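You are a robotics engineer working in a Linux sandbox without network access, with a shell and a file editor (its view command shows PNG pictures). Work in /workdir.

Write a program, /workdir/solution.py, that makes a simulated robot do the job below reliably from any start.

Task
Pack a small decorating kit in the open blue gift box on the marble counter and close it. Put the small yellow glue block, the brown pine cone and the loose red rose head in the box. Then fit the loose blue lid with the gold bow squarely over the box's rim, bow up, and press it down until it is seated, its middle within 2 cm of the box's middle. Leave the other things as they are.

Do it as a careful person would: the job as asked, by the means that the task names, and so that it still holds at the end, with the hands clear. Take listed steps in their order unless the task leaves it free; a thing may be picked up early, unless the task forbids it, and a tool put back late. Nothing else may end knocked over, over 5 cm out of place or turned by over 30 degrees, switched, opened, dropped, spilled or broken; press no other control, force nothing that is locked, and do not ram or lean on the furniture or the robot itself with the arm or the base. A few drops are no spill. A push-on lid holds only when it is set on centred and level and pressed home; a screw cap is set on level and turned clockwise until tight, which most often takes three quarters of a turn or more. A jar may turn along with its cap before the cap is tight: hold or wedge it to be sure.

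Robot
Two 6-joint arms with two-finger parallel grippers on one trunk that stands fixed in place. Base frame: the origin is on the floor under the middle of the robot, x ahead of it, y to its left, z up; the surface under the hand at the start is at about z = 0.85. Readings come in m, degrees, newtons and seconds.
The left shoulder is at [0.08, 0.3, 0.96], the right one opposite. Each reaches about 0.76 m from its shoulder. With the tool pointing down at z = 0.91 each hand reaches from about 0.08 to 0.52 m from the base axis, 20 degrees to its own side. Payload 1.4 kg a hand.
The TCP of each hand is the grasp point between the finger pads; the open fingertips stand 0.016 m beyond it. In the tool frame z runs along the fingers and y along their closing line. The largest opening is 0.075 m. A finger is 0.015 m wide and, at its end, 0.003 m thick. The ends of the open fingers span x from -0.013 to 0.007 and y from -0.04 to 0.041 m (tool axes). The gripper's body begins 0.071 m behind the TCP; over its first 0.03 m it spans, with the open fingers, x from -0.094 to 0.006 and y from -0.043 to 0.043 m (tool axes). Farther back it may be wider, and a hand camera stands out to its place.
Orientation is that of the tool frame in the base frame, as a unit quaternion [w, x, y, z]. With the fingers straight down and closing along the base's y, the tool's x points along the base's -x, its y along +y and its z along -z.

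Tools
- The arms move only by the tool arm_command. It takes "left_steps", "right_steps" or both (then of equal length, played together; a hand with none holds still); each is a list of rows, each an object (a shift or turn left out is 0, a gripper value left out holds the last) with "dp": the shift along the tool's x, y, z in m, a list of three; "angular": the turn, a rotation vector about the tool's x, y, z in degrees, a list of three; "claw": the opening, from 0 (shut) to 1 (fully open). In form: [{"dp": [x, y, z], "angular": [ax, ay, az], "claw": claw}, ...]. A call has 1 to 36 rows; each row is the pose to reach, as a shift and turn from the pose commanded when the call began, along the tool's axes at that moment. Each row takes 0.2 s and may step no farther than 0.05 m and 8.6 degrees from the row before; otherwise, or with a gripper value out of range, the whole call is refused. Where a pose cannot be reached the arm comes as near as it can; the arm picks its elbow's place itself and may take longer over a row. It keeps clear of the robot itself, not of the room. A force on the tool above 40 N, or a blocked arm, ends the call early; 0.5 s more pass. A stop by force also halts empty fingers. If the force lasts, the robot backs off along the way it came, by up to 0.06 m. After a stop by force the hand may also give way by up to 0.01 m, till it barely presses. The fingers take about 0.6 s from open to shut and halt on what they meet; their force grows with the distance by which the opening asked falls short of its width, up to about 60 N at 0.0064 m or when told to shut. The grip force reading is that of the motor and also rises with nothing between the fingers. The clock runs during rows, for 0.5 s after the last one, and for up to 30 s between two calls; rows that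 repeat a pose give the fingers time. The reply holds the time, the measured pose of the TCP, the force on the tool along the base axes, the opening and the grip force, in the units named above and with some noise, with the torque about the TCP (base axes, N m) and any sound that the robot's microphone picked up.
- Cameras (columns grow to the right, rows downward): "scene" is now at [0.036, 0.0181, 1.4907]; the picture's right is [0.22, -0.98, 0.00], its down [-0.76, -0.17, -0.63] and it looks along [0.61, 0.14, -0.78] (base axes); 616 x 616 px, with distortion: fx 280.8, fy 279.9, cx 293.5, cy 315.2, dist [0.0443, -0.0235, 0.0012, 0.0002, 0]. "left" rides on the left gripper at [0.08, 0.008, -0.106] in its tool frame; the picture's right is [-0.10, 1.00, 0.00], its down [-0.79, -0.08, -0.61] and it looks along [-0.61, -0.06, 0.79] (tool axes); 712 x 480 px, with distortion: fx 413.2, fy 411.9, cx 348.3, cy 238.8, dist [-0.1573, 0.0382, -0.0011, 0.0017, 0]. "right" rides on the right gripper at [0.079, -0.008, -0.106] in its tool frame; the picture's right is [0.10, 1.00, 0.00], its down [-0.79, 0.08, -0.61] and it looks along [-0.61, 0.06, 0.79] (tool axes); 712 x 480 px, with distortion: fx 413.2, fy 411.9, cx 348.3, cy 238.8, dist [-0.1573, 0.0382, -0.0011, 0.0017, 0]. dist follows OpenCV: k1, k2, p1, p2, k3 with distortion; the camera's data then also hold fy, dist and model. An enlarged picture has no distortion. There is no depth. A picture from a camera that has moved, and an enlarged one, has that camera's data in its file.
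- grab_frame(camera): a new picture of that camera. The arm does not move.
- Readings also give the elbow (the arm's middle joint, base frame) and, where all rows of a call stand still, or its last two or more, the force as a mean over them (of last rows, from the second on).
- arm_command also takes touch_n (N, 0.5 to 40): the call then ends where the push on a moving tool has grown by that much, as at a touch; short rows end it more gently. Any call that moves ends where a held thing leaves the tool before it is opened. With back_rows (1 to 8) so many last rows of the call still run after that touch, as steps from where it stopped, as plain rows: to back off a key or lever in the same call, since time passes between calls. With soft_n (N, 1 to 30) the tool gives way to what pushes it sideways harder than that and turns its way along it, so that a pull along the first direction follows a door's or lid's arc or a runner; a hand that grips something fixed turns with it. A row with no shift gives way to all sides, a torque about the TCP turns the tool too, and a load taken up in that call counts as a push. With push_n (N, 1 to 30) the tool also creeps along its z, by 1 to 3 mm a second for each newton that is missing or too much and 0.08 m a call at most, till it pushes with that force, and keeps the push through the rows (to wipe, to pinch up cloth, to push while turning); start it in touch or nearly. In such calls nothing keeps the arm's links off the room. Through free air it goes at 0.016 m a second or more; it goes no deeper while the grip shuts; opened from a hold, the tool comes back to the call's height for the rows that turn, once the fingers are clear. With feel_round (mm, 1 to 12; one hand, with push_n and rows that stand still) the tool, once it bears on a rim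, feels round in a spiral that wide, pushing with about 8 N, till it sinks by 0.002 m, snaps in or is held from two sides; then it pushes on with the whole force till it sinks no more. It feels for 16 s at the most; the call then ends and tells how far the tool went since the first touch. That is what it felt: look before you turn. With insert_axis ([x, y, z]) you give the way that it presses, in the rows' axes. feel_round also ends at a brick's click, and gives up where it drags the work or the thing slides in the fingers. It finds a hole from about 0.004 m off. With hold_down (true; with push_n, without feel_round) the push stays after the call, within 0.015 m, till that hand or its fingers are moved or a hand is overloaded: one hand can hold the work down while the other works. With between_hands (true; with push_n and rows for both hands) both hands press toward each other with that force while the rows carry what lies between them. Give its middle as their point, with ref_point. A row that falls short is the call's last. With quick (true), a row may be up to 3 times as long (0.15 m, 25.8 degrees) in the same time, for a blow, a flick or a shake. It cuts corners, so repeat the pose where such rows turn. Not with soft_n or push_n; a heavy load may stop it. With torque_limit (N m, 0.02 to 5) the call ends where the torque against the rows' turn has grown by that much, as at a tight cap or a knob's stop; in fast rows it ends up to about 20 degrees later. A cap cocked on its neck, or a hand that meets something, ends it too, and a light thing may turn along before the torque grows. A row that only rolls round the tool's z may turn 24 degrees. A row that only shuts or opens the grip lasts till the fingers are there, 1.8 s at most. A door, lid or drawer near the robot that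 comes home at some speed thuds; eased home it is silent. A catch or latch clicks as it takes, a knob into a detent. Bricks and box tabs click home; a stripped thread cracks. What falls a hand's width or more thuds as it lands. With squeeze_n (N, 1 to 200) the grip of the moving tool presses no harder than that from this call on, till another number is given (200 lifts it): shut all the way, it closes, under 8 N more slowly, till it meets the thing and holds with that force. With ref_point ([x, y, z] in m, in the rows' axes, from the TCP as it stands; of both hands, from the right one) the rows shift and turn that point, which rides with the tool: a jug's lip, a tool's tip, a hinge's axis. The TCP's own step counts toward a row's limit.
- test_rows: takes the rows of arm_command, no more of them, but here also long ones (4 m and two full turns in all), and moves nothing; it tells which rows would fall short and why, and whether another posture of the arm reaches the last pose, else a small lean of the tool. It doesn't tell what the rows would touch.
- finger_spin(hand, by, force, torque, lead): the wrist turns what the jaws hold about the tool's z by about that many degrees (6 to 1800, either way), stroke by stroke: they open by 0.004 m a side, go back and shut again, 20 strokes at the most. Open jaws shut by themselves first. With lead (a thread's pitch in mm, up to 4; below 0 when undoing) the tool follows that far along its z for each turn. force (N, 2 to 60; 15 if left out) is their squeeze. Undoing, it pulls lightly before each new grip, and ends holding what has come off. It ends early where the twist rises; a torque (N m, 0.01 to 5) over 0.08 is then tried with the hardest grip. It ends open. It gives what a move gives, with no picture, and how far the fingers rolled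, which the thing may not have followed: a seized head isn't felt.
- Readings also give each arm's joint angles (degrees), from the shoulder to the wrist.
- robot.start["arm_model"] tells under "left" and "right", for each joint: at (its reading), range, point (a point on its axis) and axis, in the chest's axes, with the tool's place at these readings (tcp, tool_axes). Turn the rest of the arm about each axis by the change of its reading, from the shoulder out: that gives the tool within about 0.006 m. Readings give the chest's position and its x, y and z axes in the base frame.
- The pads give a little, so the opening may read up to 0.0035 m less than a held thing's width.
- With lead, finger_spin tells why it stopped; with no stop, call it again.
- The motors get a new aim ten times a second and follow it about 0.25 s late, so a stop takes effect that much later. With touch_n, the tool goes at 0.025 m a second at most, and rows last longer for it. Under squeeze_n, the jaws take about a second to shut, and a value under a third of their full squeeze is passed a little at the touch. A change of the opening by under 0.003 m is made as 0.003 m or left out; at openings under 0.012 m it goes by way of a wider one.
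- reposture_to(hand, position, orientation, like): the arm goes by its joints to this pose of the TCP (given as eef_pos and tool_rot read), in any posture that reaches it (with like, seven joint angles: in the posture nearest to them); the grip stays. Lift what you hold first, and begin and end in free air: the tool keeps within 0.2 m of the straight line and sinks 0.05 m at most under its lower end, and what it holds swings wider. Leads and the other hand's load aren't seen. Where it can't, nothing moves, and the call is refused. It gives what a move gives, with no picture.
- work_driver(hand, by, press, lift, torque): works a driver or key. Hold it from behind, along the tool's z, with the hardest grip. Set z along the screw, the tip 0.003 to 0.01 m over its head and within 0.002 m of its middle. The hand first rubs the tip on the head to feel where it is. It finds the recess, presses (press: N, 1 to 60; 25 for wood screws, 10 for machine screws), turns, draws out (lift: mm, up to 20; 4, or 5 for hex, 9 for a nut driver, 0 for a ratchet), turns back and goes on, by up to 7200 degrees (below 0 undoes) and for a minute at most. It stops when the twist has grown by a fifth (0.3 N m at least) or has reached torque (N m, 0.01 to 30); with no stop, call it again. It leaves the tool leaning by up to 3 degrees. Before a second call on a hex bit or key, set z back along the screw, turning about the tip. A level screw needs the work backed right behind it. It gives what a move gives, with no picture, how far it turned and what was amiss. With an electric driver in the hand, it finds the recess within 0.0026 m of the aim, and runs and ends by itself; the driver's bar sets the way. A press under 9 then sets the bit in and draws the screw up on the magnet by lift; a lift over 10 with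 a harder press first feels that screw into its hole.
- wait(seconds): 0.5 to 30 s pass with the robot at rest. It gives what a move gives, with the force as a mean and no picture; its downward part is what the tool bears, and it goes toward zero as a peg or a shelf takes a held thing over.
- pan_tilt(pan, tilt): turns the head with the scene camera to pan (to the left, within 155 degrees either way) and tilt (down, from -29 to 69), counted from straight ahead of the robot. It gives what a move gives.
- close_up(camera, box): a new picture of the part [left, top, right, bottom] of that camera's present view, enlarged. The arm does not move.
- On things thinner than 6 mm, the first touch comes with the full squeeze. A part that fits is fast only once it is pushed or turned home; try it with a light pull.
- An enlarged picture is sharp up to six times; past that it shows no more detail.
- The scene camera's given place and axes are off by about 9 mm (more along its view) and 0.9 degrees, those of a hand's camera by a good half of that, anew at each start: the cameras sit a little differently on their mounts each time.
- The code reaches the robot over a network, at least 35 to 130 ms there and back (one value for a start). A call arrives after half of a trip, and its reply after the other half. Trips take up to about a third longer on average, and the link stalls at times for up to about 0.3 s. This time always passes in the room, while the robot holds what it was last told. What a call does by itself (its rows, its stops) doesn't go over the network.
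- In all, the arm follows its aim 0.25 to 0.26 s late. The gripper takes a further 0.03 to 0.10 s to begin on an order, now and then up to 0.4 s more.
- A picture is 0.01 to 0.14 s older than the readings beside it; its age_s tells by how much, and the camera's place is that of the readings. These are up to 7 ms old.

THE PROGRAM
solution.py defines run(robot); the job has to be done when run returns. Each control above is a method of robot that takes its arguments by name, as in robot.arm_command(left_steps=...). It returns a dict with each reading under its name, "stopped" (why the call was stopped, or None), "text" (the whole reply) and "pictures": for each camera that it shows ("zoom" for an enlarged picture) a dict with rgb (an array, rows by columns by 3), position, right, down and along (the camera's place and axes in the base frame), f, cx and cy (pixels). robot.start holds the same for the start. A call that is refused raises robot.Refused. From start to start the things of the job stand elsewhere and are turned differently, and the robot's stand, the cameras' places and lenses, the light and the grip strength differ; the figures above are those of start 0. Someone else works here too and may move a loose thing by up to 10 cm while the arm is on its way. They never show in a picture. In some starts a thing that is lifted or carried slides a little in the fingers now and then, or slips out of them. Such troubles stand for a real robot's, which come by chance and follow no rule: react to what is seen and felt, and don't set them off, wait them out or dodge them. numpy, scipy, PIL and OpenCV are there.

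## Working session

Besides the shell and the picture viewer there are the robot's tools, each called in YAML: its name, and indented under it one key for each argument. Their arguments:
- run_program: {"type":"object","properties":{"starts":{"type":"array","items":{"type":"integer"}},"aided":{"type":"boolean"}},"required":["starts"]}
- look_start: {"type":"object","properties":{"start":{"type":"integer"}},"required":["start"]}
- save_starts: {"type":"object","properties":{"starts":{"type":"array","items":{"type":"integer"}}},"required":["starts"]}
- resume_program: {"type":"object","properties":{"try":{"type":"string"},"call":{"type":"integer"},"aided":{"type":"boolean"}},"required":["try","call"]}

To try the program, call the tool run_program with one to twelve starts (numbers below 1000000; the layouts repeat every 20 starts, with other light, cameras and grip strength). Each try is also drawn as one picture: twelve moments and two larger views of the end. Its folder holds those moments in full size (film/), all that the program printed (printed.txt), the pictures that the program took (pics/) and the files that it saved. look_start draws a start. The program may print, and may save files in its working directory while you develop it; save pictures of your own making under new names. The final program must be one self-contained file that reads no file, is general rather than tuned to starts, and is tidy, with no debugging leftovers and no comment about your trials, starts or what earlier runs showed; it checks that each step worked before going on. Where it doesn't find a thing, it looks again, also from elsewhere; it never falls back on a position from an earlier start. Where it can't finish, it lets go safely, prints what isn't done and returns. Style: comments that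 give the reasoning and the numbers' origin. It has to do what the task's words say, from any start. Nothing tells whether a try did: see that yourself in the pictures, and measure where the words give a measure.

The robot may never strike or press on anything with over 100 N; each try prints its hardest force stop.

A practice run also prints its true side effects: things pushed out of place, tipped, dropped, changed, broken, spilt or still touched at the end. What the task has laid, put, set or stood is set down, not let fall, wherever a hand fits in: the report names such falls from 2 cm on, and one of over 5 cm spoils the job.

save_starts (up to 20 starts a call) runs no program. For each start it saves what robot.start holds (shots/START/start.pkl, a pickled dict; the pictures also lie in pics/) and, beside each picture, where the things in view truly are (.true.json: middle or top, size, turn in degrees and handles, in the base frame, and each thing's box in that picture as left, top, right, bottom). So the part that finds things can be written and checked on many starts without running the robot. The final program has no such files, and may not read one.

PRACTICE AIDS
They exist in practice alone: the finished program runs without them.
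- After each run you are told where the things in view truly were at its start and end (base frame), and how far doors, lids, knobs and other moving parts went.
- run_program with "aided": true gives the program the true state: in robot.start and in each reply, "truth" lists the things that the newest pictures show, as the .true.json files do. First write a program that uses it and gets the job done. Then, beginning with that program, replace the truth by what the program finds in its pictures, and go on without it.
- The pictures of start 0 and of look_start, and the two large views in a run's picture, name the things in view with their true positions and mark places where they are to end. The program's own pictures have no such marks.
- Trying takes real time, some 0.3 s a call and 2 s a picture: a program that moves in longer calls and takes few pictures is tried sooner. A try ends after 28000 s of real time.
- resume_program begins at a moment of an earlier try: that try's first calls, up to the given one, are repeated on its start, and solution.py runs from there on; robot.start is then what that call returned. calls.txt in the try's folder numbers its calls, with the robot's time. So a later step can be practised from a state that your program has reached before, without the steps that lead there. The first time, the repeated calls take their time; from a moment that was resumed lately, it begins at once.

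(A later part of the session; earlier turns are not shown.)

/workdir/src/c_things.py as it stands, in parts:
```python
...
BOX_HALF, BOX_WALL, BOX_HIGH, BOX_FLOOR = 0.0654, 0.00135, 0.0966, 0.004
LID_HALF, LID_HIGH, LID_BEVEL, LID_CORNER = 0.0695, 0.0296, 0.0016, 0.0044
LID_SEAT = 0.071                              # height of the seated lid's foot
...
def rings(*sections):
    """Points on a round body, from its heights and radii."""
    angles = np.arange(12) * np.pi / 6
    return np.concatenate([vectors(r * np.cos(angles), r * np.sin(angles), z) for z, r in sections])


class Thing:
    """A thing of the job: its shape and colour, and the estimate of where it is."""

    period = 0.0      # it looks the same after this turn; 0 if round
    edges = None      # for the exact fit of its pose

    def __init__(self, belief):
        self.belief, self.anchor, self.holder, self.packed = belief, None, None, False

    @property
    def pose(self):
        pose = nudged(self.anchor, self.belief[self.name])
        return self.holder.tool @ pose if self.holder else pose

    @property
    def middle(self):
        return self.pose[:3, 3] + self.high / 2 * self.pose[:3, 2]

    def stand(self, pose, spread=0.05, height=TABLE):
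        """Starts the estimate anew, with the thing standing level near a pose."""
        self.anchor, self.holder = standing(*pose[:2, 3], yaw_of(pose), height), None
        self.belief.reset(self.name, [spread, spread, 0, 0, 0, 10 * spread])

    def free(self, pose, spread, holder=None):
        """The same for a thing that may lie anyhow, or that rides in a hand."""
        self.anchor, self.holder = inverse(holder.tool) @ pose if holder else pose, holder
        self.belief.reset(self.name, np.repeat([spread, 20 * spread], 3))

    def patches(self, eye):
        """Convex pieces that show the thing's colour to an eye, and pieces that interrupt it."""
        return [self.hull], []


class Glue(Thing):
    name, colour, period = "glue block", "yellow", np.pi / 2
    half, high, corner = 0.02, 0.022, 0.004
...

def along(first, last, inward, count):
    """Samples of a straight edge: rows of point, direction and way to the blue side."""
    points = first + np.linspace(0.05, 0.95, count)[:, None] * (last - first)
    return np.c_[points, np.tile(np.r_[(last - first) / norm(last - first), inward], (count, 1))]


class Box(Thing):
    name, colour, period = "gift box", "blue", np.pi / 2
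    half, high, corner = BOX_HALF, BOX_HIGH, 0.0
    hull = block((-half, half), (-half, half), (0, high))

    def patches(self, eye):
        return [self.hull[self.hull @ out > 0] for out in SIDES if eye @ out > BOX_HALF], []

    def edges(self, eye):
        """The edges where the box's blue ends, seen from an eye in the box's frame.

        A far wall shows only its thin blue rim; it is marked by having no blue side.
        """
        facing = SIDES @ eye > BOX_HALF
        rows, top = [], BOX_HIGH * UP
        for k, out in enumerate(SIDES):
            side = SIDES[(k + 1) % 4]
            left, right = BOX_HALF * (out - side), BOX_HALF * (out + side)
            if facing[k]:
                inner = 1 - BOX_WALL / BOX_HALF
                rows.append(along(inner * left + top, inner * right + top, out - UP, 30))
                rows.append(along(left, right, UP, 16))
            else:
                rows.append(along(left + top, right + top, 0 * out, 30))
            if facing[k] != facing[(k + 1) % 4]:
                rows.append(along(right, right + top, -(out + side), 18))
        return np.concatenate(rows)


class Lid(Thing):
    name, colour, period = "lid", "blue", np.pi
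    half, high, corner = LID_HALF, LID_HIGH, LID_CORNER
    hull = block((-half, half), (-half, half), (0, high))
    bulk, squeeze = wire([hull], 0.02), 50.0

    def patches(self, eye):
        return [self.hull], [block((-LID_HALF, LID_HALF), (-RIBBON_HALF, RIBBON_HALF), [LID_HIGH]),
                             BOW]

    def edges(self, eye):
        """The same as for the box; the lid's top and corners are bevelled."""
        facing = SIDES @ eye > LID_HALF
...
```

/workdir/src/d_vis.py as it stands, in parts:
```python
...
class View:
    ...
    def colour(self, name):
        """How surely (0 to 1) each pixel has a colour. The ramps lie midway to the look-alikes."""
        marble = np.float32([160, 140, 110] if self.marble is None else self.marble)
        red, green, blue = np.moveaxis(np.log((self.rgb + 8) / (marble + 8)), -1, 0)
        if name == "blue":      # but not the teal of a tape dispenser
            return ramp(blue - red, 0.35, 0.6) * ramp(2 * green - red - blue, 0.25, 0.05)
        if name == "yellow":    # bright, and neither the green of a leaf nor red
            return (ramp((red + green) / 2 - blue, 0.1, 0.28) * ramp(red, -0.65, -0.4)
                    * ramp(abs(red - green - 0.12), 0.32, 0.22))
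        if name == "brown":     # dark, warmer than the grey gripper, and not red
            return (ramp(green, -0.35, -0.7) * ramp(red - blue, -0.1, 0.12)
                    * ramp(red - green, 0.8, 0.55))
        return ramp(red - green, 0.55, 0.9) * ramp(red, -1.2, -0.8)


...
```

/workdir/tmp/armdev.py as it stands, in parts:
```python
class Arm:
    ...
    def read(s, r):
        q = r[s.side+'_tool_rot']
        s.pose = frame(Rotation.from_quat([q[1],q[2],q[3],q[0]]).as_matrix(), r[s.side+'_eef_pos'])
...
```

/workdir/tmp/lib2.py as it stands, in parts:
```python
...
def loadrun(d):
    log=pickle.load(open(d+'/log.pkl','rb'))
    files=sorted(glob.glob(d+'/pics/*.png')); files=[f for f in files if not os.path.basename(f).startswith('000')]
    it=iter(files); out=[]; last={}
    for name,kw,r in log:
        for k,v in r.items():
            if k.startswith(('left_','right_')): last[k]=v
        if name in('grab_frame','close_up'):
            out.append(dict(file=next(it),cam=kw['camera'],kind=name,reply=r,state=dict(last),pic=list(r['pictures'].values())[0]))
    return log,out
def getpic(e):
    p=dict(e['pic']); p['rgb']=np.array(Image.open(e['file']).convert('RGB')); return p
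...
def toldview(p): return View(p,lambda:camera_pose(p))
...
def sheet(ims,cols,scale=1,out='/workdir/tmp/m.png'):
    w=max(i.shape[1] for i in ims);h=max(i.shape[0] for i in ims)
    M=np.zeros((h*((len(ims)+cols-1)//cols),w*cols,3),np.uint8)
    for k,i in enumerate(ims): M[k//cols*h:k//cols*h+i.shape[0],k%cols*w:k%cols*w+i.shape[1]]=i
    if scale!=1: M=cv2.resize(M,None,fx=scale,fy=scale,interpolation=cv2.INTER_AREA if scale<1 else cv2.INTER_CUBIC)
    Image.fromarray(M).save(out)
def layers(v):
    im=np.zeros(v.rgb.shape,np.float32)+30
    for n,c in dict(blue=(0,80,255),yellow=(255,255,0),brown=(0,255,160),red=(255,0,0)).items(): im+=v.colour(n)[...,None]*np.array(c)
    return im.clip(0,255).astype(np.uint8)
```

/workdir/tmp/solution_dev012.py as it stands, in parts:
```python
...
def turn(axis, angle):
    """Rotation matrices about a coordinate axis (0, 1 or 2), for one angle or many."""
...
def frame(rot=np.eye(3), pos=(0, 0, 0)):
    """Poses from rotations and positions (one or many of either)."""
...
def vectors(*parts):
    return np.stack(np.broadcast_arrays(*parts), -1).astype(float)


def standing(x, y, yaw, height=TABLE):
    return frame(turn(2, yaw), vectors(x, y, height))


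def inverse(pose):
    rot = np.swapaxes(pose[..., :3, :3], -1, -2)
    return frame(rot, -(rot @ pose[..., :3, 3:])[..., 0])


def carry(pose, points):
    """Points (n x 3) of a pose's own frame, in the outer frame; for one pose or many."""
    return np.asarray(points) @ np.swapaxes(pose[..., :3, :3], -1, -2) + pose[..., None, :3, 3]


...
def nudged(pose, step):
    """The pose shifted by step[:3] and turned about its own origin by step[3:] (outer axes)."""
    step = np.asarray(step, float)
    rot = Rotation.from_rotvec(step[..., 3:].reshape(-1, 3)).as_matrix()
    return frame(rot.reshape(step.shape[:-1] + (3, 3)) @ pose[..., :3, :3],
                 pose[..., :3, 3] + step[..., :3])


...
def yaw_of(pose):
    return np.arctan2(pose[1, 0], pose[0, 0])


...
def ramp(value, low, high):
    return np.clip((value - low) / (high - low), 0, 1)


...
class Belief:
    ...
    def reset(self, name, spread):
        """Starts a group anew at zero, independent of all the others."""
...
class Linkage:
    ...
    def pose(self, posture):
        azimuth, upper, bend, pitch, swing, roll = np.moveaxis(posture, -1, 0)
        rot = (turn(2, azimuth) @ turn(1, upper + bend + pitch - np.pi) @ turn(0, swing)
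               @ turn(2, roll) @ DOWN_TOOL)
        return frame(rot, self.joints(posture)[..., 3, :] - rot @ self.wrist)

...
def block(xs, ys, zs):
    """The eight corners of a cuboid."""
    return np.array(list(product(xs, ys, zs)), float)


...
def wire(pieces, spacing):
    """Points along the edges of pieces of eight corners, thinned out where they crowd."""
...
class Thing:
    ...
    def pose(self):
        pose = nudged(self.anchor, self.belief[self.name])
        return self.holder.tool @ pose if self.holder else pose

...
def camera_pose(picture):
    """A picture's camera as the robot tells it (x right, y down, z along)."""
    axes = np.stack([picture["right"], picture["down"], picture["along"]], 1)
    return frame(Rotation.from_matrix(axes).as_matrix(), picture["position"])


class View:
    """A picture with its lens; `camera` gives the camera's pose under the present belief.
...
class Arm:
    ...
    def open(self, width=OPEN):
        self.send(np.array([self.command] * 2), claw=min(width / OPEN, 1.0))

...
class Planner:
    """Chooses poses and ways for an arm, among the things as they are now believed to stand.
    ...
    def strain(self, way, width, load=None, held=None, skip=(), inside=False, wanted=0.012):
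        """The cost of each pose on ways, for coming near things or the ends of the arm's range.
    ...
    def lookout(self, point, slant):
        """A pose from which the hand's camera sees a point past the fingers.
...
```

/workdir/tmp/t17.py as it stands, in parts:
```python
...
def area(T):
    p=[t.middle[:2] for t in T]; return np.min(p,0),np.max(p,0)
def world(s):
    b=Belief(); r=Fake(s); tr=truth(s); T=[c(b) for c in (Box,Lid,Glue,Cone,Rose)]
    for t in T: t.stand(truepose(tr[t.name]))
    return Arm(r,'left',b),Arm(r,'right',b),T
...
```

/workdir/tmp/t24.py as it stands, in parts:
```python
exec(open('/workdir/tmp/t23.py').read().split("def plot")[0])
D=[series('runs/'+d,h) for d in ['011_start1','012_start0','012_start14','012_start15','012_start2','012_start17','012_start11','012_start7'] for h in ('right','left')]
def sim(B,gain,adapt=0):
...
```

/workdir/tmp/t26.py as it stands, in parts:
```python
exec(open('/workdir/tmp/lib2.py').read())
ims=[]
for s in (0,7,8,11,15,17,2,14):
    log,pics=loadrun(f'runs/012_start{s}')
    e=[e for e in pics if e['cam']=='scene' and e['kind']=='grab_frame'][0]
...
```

```bash
cd /workdir; awk '/^\[ *(4[6-9]|5[0-4]) /' runs/012_start14/printed.txt | cut -c1-170; python - <<'E'
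exec(open('/workdir/tmp/lib2.py').read())
ims=[]
for s,ns in ((14,(52,53)),(8,(45,46)),(17,(46,47))):
    log,pics=loadrun(f'runs/012_start{s}')
    idx=[k for k,l in enumerate(log) if l[0] in('grab_frame','close_up')]
    for n in ns:
        e=pics[idx.index(n)]; p=getpic(e); v=toldview(p)
        im=cv2.resize(p['rgb'],None,fx=330/p['rgb'].shape[0],fy=330/p['rgb'].shape[0]); ly=cv2.resize(layers(v),im.shape[1::-1])
        ims.append(np.r_[im,ly])
sheet(ims,3,.9)
E
```

```text
[ 46 sz]     TRUE glue block ([0.593, -0.064, 0.876], -179.0, 4, [0.863, 0.888]) est-true [4.6 5.  1.5]
[ 46 sz]     TRUE gift box ([0.558, -0.079, 0.898], 89.0, 0, [0.85, 0.947]) est-true [5.4 5.1 0.3]
[ 51 sz]   match glue block 0.51 0.94
[ 51 sz]   saw glue block [610.6 -59.  854. ] -1.6 moved [12.2 -0.   0. ] miss [-0.   0.3  0.5]
[ 51 sz]   match glue block 0.22 0.17
[ 51 sz]     TRUE glue block ([0.593, -0.063, 0.865], 180.0, 0, [0.854, 0.876]) est-true [17.6  4.   0. ]
[ 52 sz]   match pine cone 0.25 0.31
[ 54 sz]   match pine cone 0.57 1.0
[ 54 sz]   saw pine cone [ 552.5 -189.   850. ] 0.0 moved [0. 0. 0.] miss [0. 0. 0.]
[ 54 sz] PICK pine cone cost 0.7 3.0 width 73 tilt 31Traceback (most recent call last):
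  File "<stdin>", line 7, in <module>
ValueError: 53 is not in list
```

View /workdir/tmp/m.png

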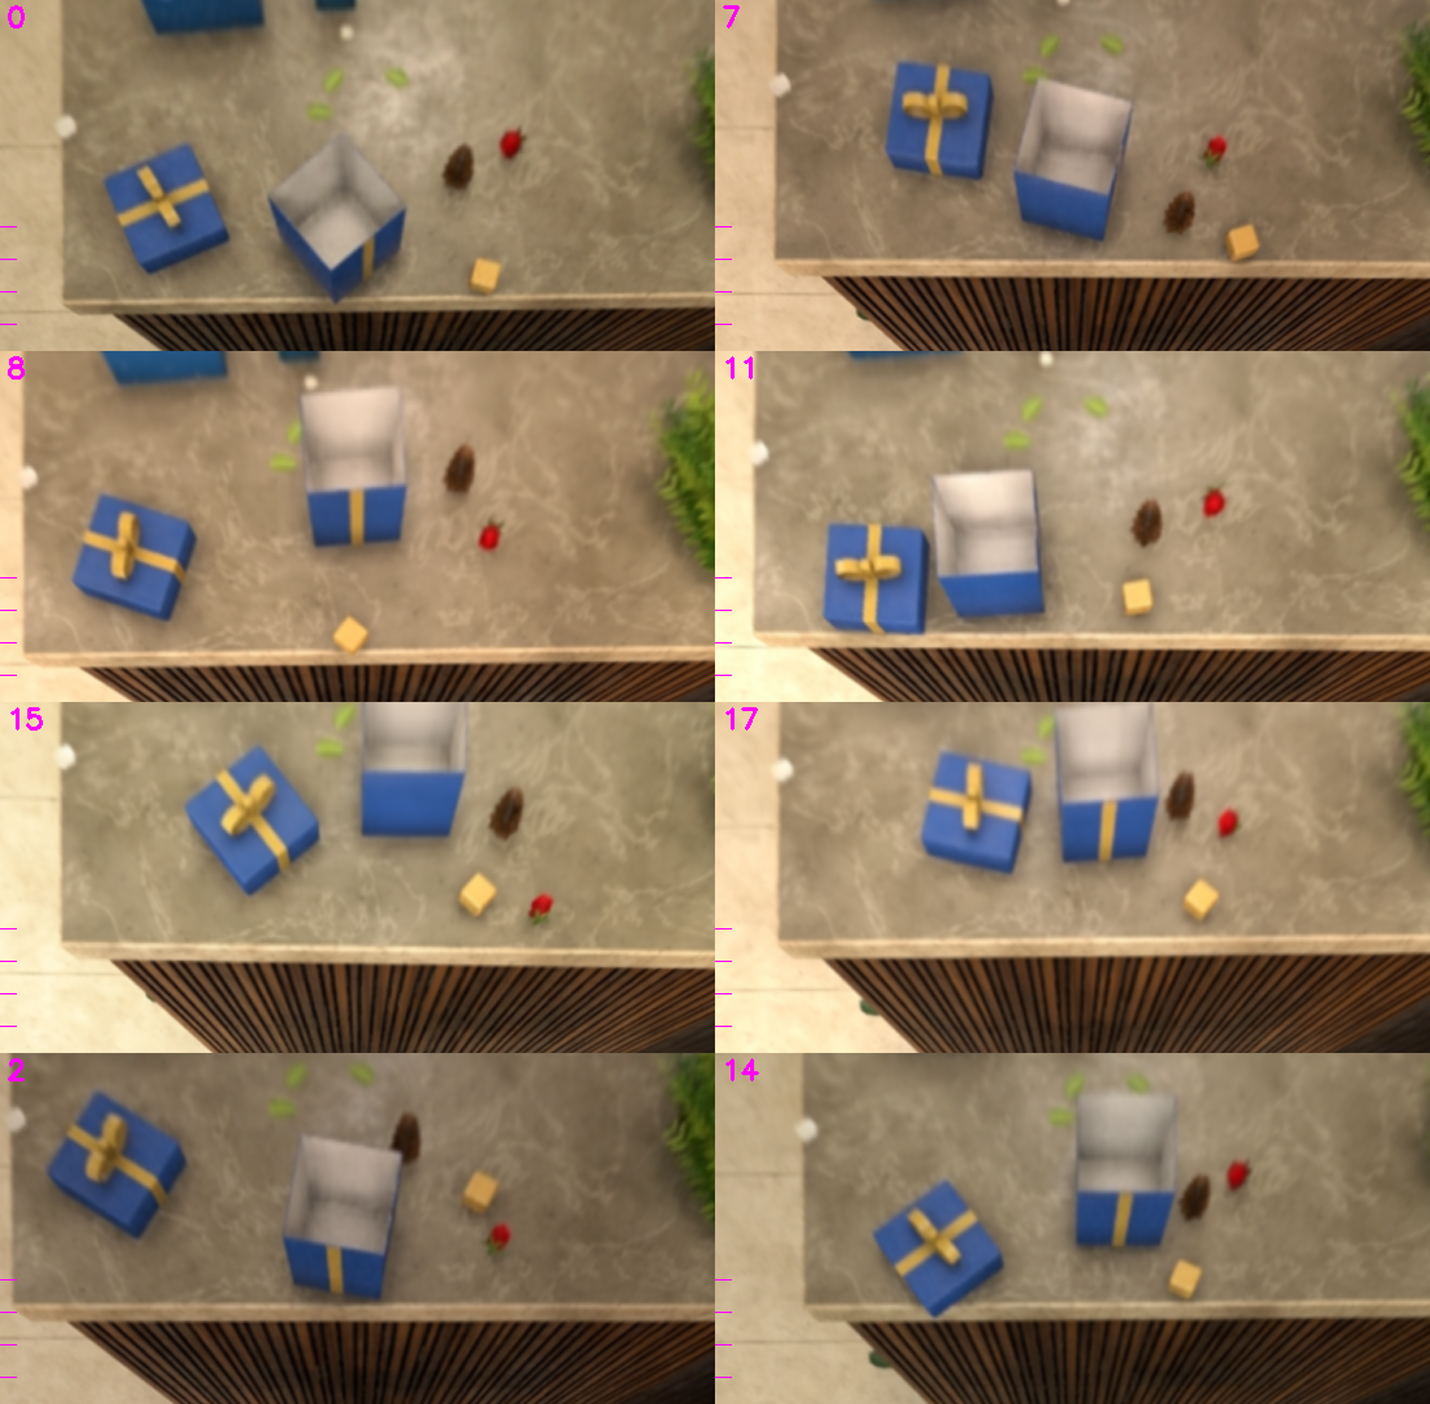

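```bash
cd /workdir; grep -n "saw glue" runs/012_start8/printed.txt | tail -2| cut -c1-150;  grep -n "saw glue" runs/012_start17/printed.txt | tail -2| cut -c1-150; cat > tmp/show.py <<'E'
exec(open('/workdir/tmp/lib2.py').read())
# show.py RUN:n,n ... (picture calls at or before n) with colour layers
ims=[]; H=int(os.environ.get('H',300))
for a in sys.argv[1:]:
    r,ns=a.split(':'); log,pics=loadrun('runs/'+r)
    idx=[k for k,l in enumerate(log) if l[0] in('grab_frame','close_up')]
    marb={}
    for e in pics:
        if e['kind']=='grab_frame' and marb.get(e['cam']) is None: marb[e['cam']]=toldview(getpic(e)).marble
        if len(marb)==3 and all(m is not None for m in marb.values()): break
    for n in map(int,ns.split(',')):
        n=max(k for k in idx if k<=n); e=pics[idx.index(n)]; p=getpic(e); v=View(p,lambda:camera_pose(p),marb.get(e['cam']))
        im=cv2.resize(p['rgb'],None,fx=H/p['rgb'].shape[0],fy=H/p['rgb'].shape[0],interpolation=cv2.INTER_AREA); ly=cv2.resize(layers(v),im.shape[1::-1])
        cv2.putText(im,f'{r[-7:]}:{n}',(3,14),0,.5,(255,0,255),1)
        ims.append(np.r_[im,ly] if os.environ.get('L') else im)
sheet(ims,int(os.environ.get('C',3)))
E
L=1 python tmp/show.py 012_start14:50,51 012_start8:44
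```

```text
50:[ 33 sz]   saw glue block [310.1 -36.  974.9] -44.6 moved [ 1.  -0.7  0.1] miss [ 0.4 -0.   0. ]
65:[ 44 sz]   saw glue block [618.7  28.3 854. ] -84.5 moved [14.1 -6.   0. ] miss [-0.1  0.3  0. ]
49:[ 34 sz]   saw glue block [ 430.4 -203.7  975.8] -37.7 moved [-0.3 -0.5  0. ] miss [ 0.1 -0.   0. ]
65:[ 45 sz]   saw glue block [663.7 -19.9 854. ] 1.0 moved [-0.7 -0.6  0. ] miss [-0.  -0.1  0.2]
```

View /workdir/tmp/m.png

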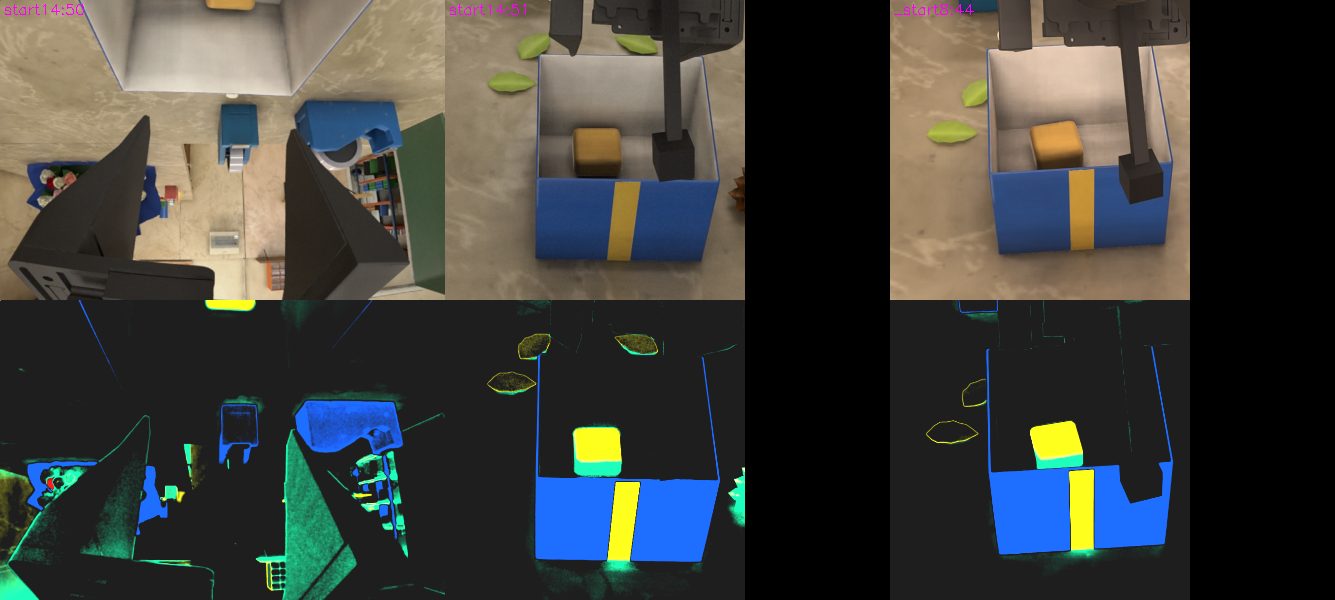

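```bash
cd /workdir; cat > tmp/t27.py <<'E'
exec(open('/workdir/tmp/t17.py').read().split("if __name__")[0])
def visible(cam,box,pts,hand=True):
    loc=carry(inverse(cam),carry(box.pose,pts)); x,y=loc[:,0]/loc[:,2],loc[:,1]/loc[:,2]
    ok=(loc[:,2]>0)&((abs(x)<.85)&(y>-.55)&((y<-.1)|((abs(x)<.25)&(y<.3))) if hand else True)
    eye=carry(inverse(box.pose),[cam[:3,3]])[0]
    t=np.linspace(0,1,12)[:,None,None]*(BOX_HIGH-pts[:,2:])/(eye[2]-pts[:,2:])
    ins=abs((pts+t*(eye-pts))[...,:2]).max(-1)<BOX_HALF
    return ok&(ins==ins[0]).all(0)
g=np.arange(-.045,.046,.009); inner=vectors(g[:,None],g,.022).reshape(-1,3)
g=np.arange(-.17,.171,.02); outer=vectors(g[:,None],g,.017).reshape(-1,3); outer=outer[abs(outer[:,:2]).max(1)>.085]
for s in (0,2,8,11,15,17):
    L,R,T=world(s); box=T[0]; out=[]
    sc=frame(pos=(.04,.0,1.49)); sc[:3,:3]=turn(1,np.radians(140))
    vi,vo=visible(sc,box,inner,False),visible(sc,box,outer,False); out.append('scene %.2f %.2f'%(vi.mean(),vo.mean()))
    for arm,sl in ((R,1.2),(R,-1.2),(L,-1.2),(L,1.2)):
        P=Planner(arm,T,area(T)); pose=P.lookout(box.middle,sl); cam=pose@arm.mount
        a,b=visible(cam,box,inner),visible(cam,box,outer); vi|=a; vo|=b
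        out.append('%s%+.1f %.2f>%.2f %.2f st%.1f'%(arm.side[0],sl,a.mean(),vi.mean(),vo.mean(),P.strain(pose[None,None],OPEN,wanted=.04)[0,0]))
    print(s,' | '.join(out))
E
python tmp/t27.py
```

```text
0 scene 0.74 0.92 | r+1.2 0.73>0.95 0.93 st0.0 | r-1.2 0.66>0.98 0.93 st0.0 | l-1.2 0.83>1.00 0.95 st0.0 | l+1.2 0.64>1.00 0.95 st0.0
2 scene 0.64 0.92 | r+1.2 0.55>0.83 0.97 st0.0 | r-1.2 0.55>0.83 0.97 st0.0 | l-1.2 0.55>1.00 0.98 st0.0 | l+1.2 0.64>1.00 0.98 st0.0
8 scene 0.55 0.89 | r+1.2 0.36>0.71 0.92 st0.0 | r-1.2 0.36>0.71 0.92 st0.0 | l-1.2 0.36>0.88 0.95 st0.0 | l+1.2 0.36>0.88 0.95 st0.0
11 scene 0.64 0.89 | r+1.2 0.45>0.80 0.93 st0.0 | r-1.2 0.36>0.80 0.93 st0.0 | l-1.2 0.64>1.00 0.96 st0.0 | l+1.2 0.73>1.00 0.96 st0.0
15 scene 0.45 0.89 | r+1.2 0.55>0.75 0.91 st0.0 | r-1.2 0.36>0.75 0.91 st0.0 | l-1.2 0.27>0.90 0.92 st0.0 | l+1.2 0.00>0.90 0.92 st0.0
17 scene 0.45 0.89 | r+1.2 0.45>0.70 0.91 st0.0 | r-1.2 0.36>0.70 0.91 st0.0 | l-1.2 0.09>0.75 0.92 st0.0 | l+1.2 0.00>0.75 0.92 st0.0
```

```bash
cd /workdir; mkdir -p old/src2 && cp src/* old/src2/ && python - <<'E'
s=open('src/c_things.py').read()
a=s.index('class Thing:'); b=s.index('def along(')
new='''class Shape:
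    """How a thing looks as it lies in one way."""

    period = 0.0      # it looks the same after this turn; 0 if round
    edges = None      # for the exact fit of its pose
    on_box = BOX_FLOOR      # the height at which it comes to rest if it falls over the box

    def patches(self, eye):
        """Convex pieces that show the thing's colour to an eye, and pieces that interrupt it."""
        return [self.hull], []


class Glue(Shape):
    name, colour, period = "glue block", "yellow", np.pi / 2
    half, high, corner = (0.02, 0.02), 0.022, 0.004
    # The hull is the outline that a camera sees, the bulk is what must be kept clear.
    hull = bulk = np.r_[block((-0.02, 0.02), (-0.017, 0.017), (0.003, 0.019)),
                        block((-0.017, 0.017), (-0.02, 0.02), (0.003, 0.019)),
                        block((-0.017, 0.017), (-0.017, 0.017), (0, 0.022))]
    # Its width between the fingers, the height of the grip, the most bank of the closing line,
    # the tilt from which it rights itself when let go, and the squeeze.
    width, waist, bank, lean, squeeze = 0.04, 0.013, 5 * DEGREE, 12 * DEGREE, 10.0


class GlueOnEdge(Glue):
    period, half, high, width, waist = np.pi, (0.02, 0.011), 0.04, 0.022, 0.022
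    hull = bulk = carry(frame(turn(0, np.pi / 2), (0, 0.011, 0.02)), Glue.hull)


class Cone(Shape):
    name, colour = "pine cone", "brown"
    half, high, corner = (0.022, 0.022), 0.056, 0.022
    hull = rings((0.002, 0.013), (0.014, 0.02), (0.03, 0.018), (0.046, 0.011), (0.056, 0.003))
    bulk = rings((0.002, 0.02), (0.03, 0.022), (0.056, 0.012))
    width, waist, bank, lean, squeeze = 0.042, 0.024, 10 * DEGREE, 6 * DEGREE, 10.0


class LyingCone(Cone):
    """On its side, with the origin under its thickest part; the taper tips it by 12 degrees."""

    period, half, high = 2 * np.pi, (0.036, 0.022), 0.034
    hull, bulk = (carry(frame(turn(1, 102 * DEGREE), (-0.02, 0, 0.021)), points)
                  for points in (Cone.hull, Cone.bulk))
    waist, bank, lean = 0.016, 20 * DEGREE, 20 * DEGREE


class Rose(Shape):
    name, colour = "rose head", "red"
    half, high, corner = (0.02, 0.02), 0.034, 0.02      # with its sepals
    hull = rings((0.003, 0.005), (0.008, 0.011), (0.017, 0.014), (0.026, 0.011), (0.031, 0.005))
    bulk = rings((0.003, 0.015), (0.017, 0.02), (0.034, 0.015))
    # Petals bruise; 2 N is still many times its weight.
    width, waist, bank, lean, squeeze = 0.034, 0.017, 15 * DEGREE, 20 * DEGREE, 2.0


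'''
s=s[:a]+new+s[b:]
s=s.replace('class Box(Thing):','class Box(Shape):').replace('class Lid(Thing):','class Lid(Shape):')
s=s.replace('''    half, high, corner = BOX_HALF, BOX_HIGH, 0.0
    hull = block((-half, half), (-half, half), (0, high))''','''    half, high, corner = (BOX_HALF, BOX_HALF), BOX_HIGH, 0.0
    hull = block((-BOX_HALF, BOX_HALF), (-BOX_HALF, BOX_HALF), (0, BOX_HIGH))''')
s=s.replace('''    half, high, corner = LID_HALF, LID_HIGH, LID_CORNER
    hull = block((-half, half), (-half, half), (0, high))
    bulk, squeeze = wire([hull], 0.02), 50.0''','''    half, high, corner = (LID_HALF, LID_HALF), LID_HIGH, LID_CORNER
    hull = block((-LID_HALF, LID_HALF), (-LID_HALF, LID_HALF), (0, LID_HIGH))
    bulk, squeeze, on_box = wire([hull], 0.02), 50.0, (LID_SEAT + BOX_HIGH) / 2''')
s+='''

class Thing:
    """The estimate of where a thing is. It also has the attributes of its present shape."""

    def __init__(self, belief, *shapes):
        self.belief, self.shapes, self.shape = belief, shapes, shapes[0]
        self.anchor, self.holder, self.packed = None, None, False

    def __getattr__(self, name):
        return getattr(self.shape, name)

    @property
    def pose(self):
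        pose = nudged(self.anchor, self.belief[self.name])
        return self.holder.tool @ pose if self.holder else pose

    @property
    def middle(self):
        return self.pose[:3, 3] + self.high / 2 * self.pose[:3, 2]

    def contains(self, point):
        """Whether a point lies within the thing's outline, seen from above."""
        return bool(np.all(abs(carry(inverse(self.pose), [point])[0, :2]) < self.half))

    def stand(self, pose, spread=0.05, height=TABLE):
        """Starts the estimate anew, with the thing standing level near a pose."""
        self.anchor, self.holder = standing(*pose[:2, 3], yaw_of(pose), height), None
        self.belief.reset(self.name, [spread, spread, 0, 0, 0, 20 * spread])

    def free(self, pose, spread, holder=None):
        """The same for a thing that may lie anyhow, or that rides in a hand."""
        self.anchor, self.holder = inverse(holder.tool) @ pose if holder else pose, holder
        self.belief.reset(self.name, np.repeat([spread, 20 * spread], 3))
'''
open('src/c_things.py','w').write(s)

s=open('src/d_vis.py').read()
s=s.replace('''        if name == "yellow":    # bright, and neither the green of a leaf nor red
            return (ramp((red + green) / 2 - blue, 0.1, 0.28) * ramp(red, -0.65, -0.4)
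                    * ramp(abs(red - green - 0.12), 0.32, 0.22))''','''        if name == "yellow":    # neither a leaf's green nor red; in deep shade it may be brown
            return (ramp((red + green) / 2 - blue, 0.1, 0.28) * ramp(red, -0.9, -0.4).clip(0.5)
                    * ramp(abs(red - green - 0.12), 0.42, 0.22))''')
open('src/d_vis.py','w').write(s)
E
cat > tmp/t28.py <<'E'
exec(open('/workdir/tmp/lib2.py').read())
for r,n in (('012_start14',51),('012_start8',44),('012_start17',45),('012_start11',45),('012_start2',45)):
    log,pics=loadrun('runs/'+r); idx=[k for k,l in enumerate(log) if l[0] in('grab_frame','close_up')]
    m=toldview(getpic([e for e in pics if e['cam']=='scene'][0])).marble
    n=max(k for k in idx if k<=n); p=getpic(pics[idx.index(n)]); v=View(p,lambda:camera_pose(p),m)
    L=np.log((v.rgb+8)/(m+8)); y=v.colour('yellow'); b=v.colour('brown')
    bright=(y>.9); 
    nl,lab,st,ce=cv2.connectedComponentsWithStats(np.uint8(bright)); k=[k for k in range(1,nl) if st[k,4]>1500 and .6<st[k,2]/st[k,3]<2]
    if not k: print(r,'none'); continue
    x0,y0,w,h,_=st[k[0]]; col=L[y0+h-20:y0+h+32:6,x0+w//2]
    print(r,[(round(float(c[0]),2),round(float((c[0]+c[1])/2-c[2]),2),round(float(c[0]-c[1]),2)) for c in col])
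E
python tmp/t28.py
```

```text
012_start14 [(-0.05, 0.48, 0.17), (-0.05, 0.48, 0.18), (-0.11, 0.45, 0.16), (-0.39, 0.4, 0.16), (-0.78, 0.37, 0.14), (-1.13, 0.36, 0.19), (-1.15, 0.29, 0.13), (-1.2, 0.25, 0.15), (-1.38, 0.01, 0.05)]
012_start8 [(0.15, 0.49, 0.15), (0.0, 0.44, 0.16), (-0.26, 0.46, 0.18), (-0.57, 0.43, 0.16), (-0.88, 0.32, 0.15), (-0.94, 0.33, 0.15), (-0.98, 0.25, 0.13), (-0.6, -0.75, -0.32), (-1.05, -0.99, -0.52)]
012_start17 [(0.08, 0.52, 0.15), (0.06, 0.52, 0.16), (0.06, 0.41, 0.14), (-0.04, -0.04, 0.04), (-0.96, -0.91, -0.44), (-1.08, -0.95, -0.5), (-1.12, -0.96, -0.51), (-1.14, -0.97, -0.51), (-1.18, -1.01, -0.55)]
012_start11 [(-0.03, 0.46, 0.16), (-0.06, 0.45, 0.16), (-0.22, 0.39, 0.17), (-0.45, 0.32, 0.15), (-0.88, 0.26, 0.15), (-1.15, 0.19, 0.1), (-1.17, 0.22, 0.13), (-1.29, 0.12, 0.11), (-2.01, -0.09, 0.06)]
012_start2 [(0.11, 0.55, 0.18), (0.09, 0.36, 0.14), (-1.22, -0.21, -0.05), (-1.25, -0.22, -0.06), (-1.2, -0.19, -0.05), (-1.22, -0.2, -0.02), (-1.24, -0.18, -0.05), (-1.22, -0.18, -0.05), (-1.16, -0.21, -0.02)]
```

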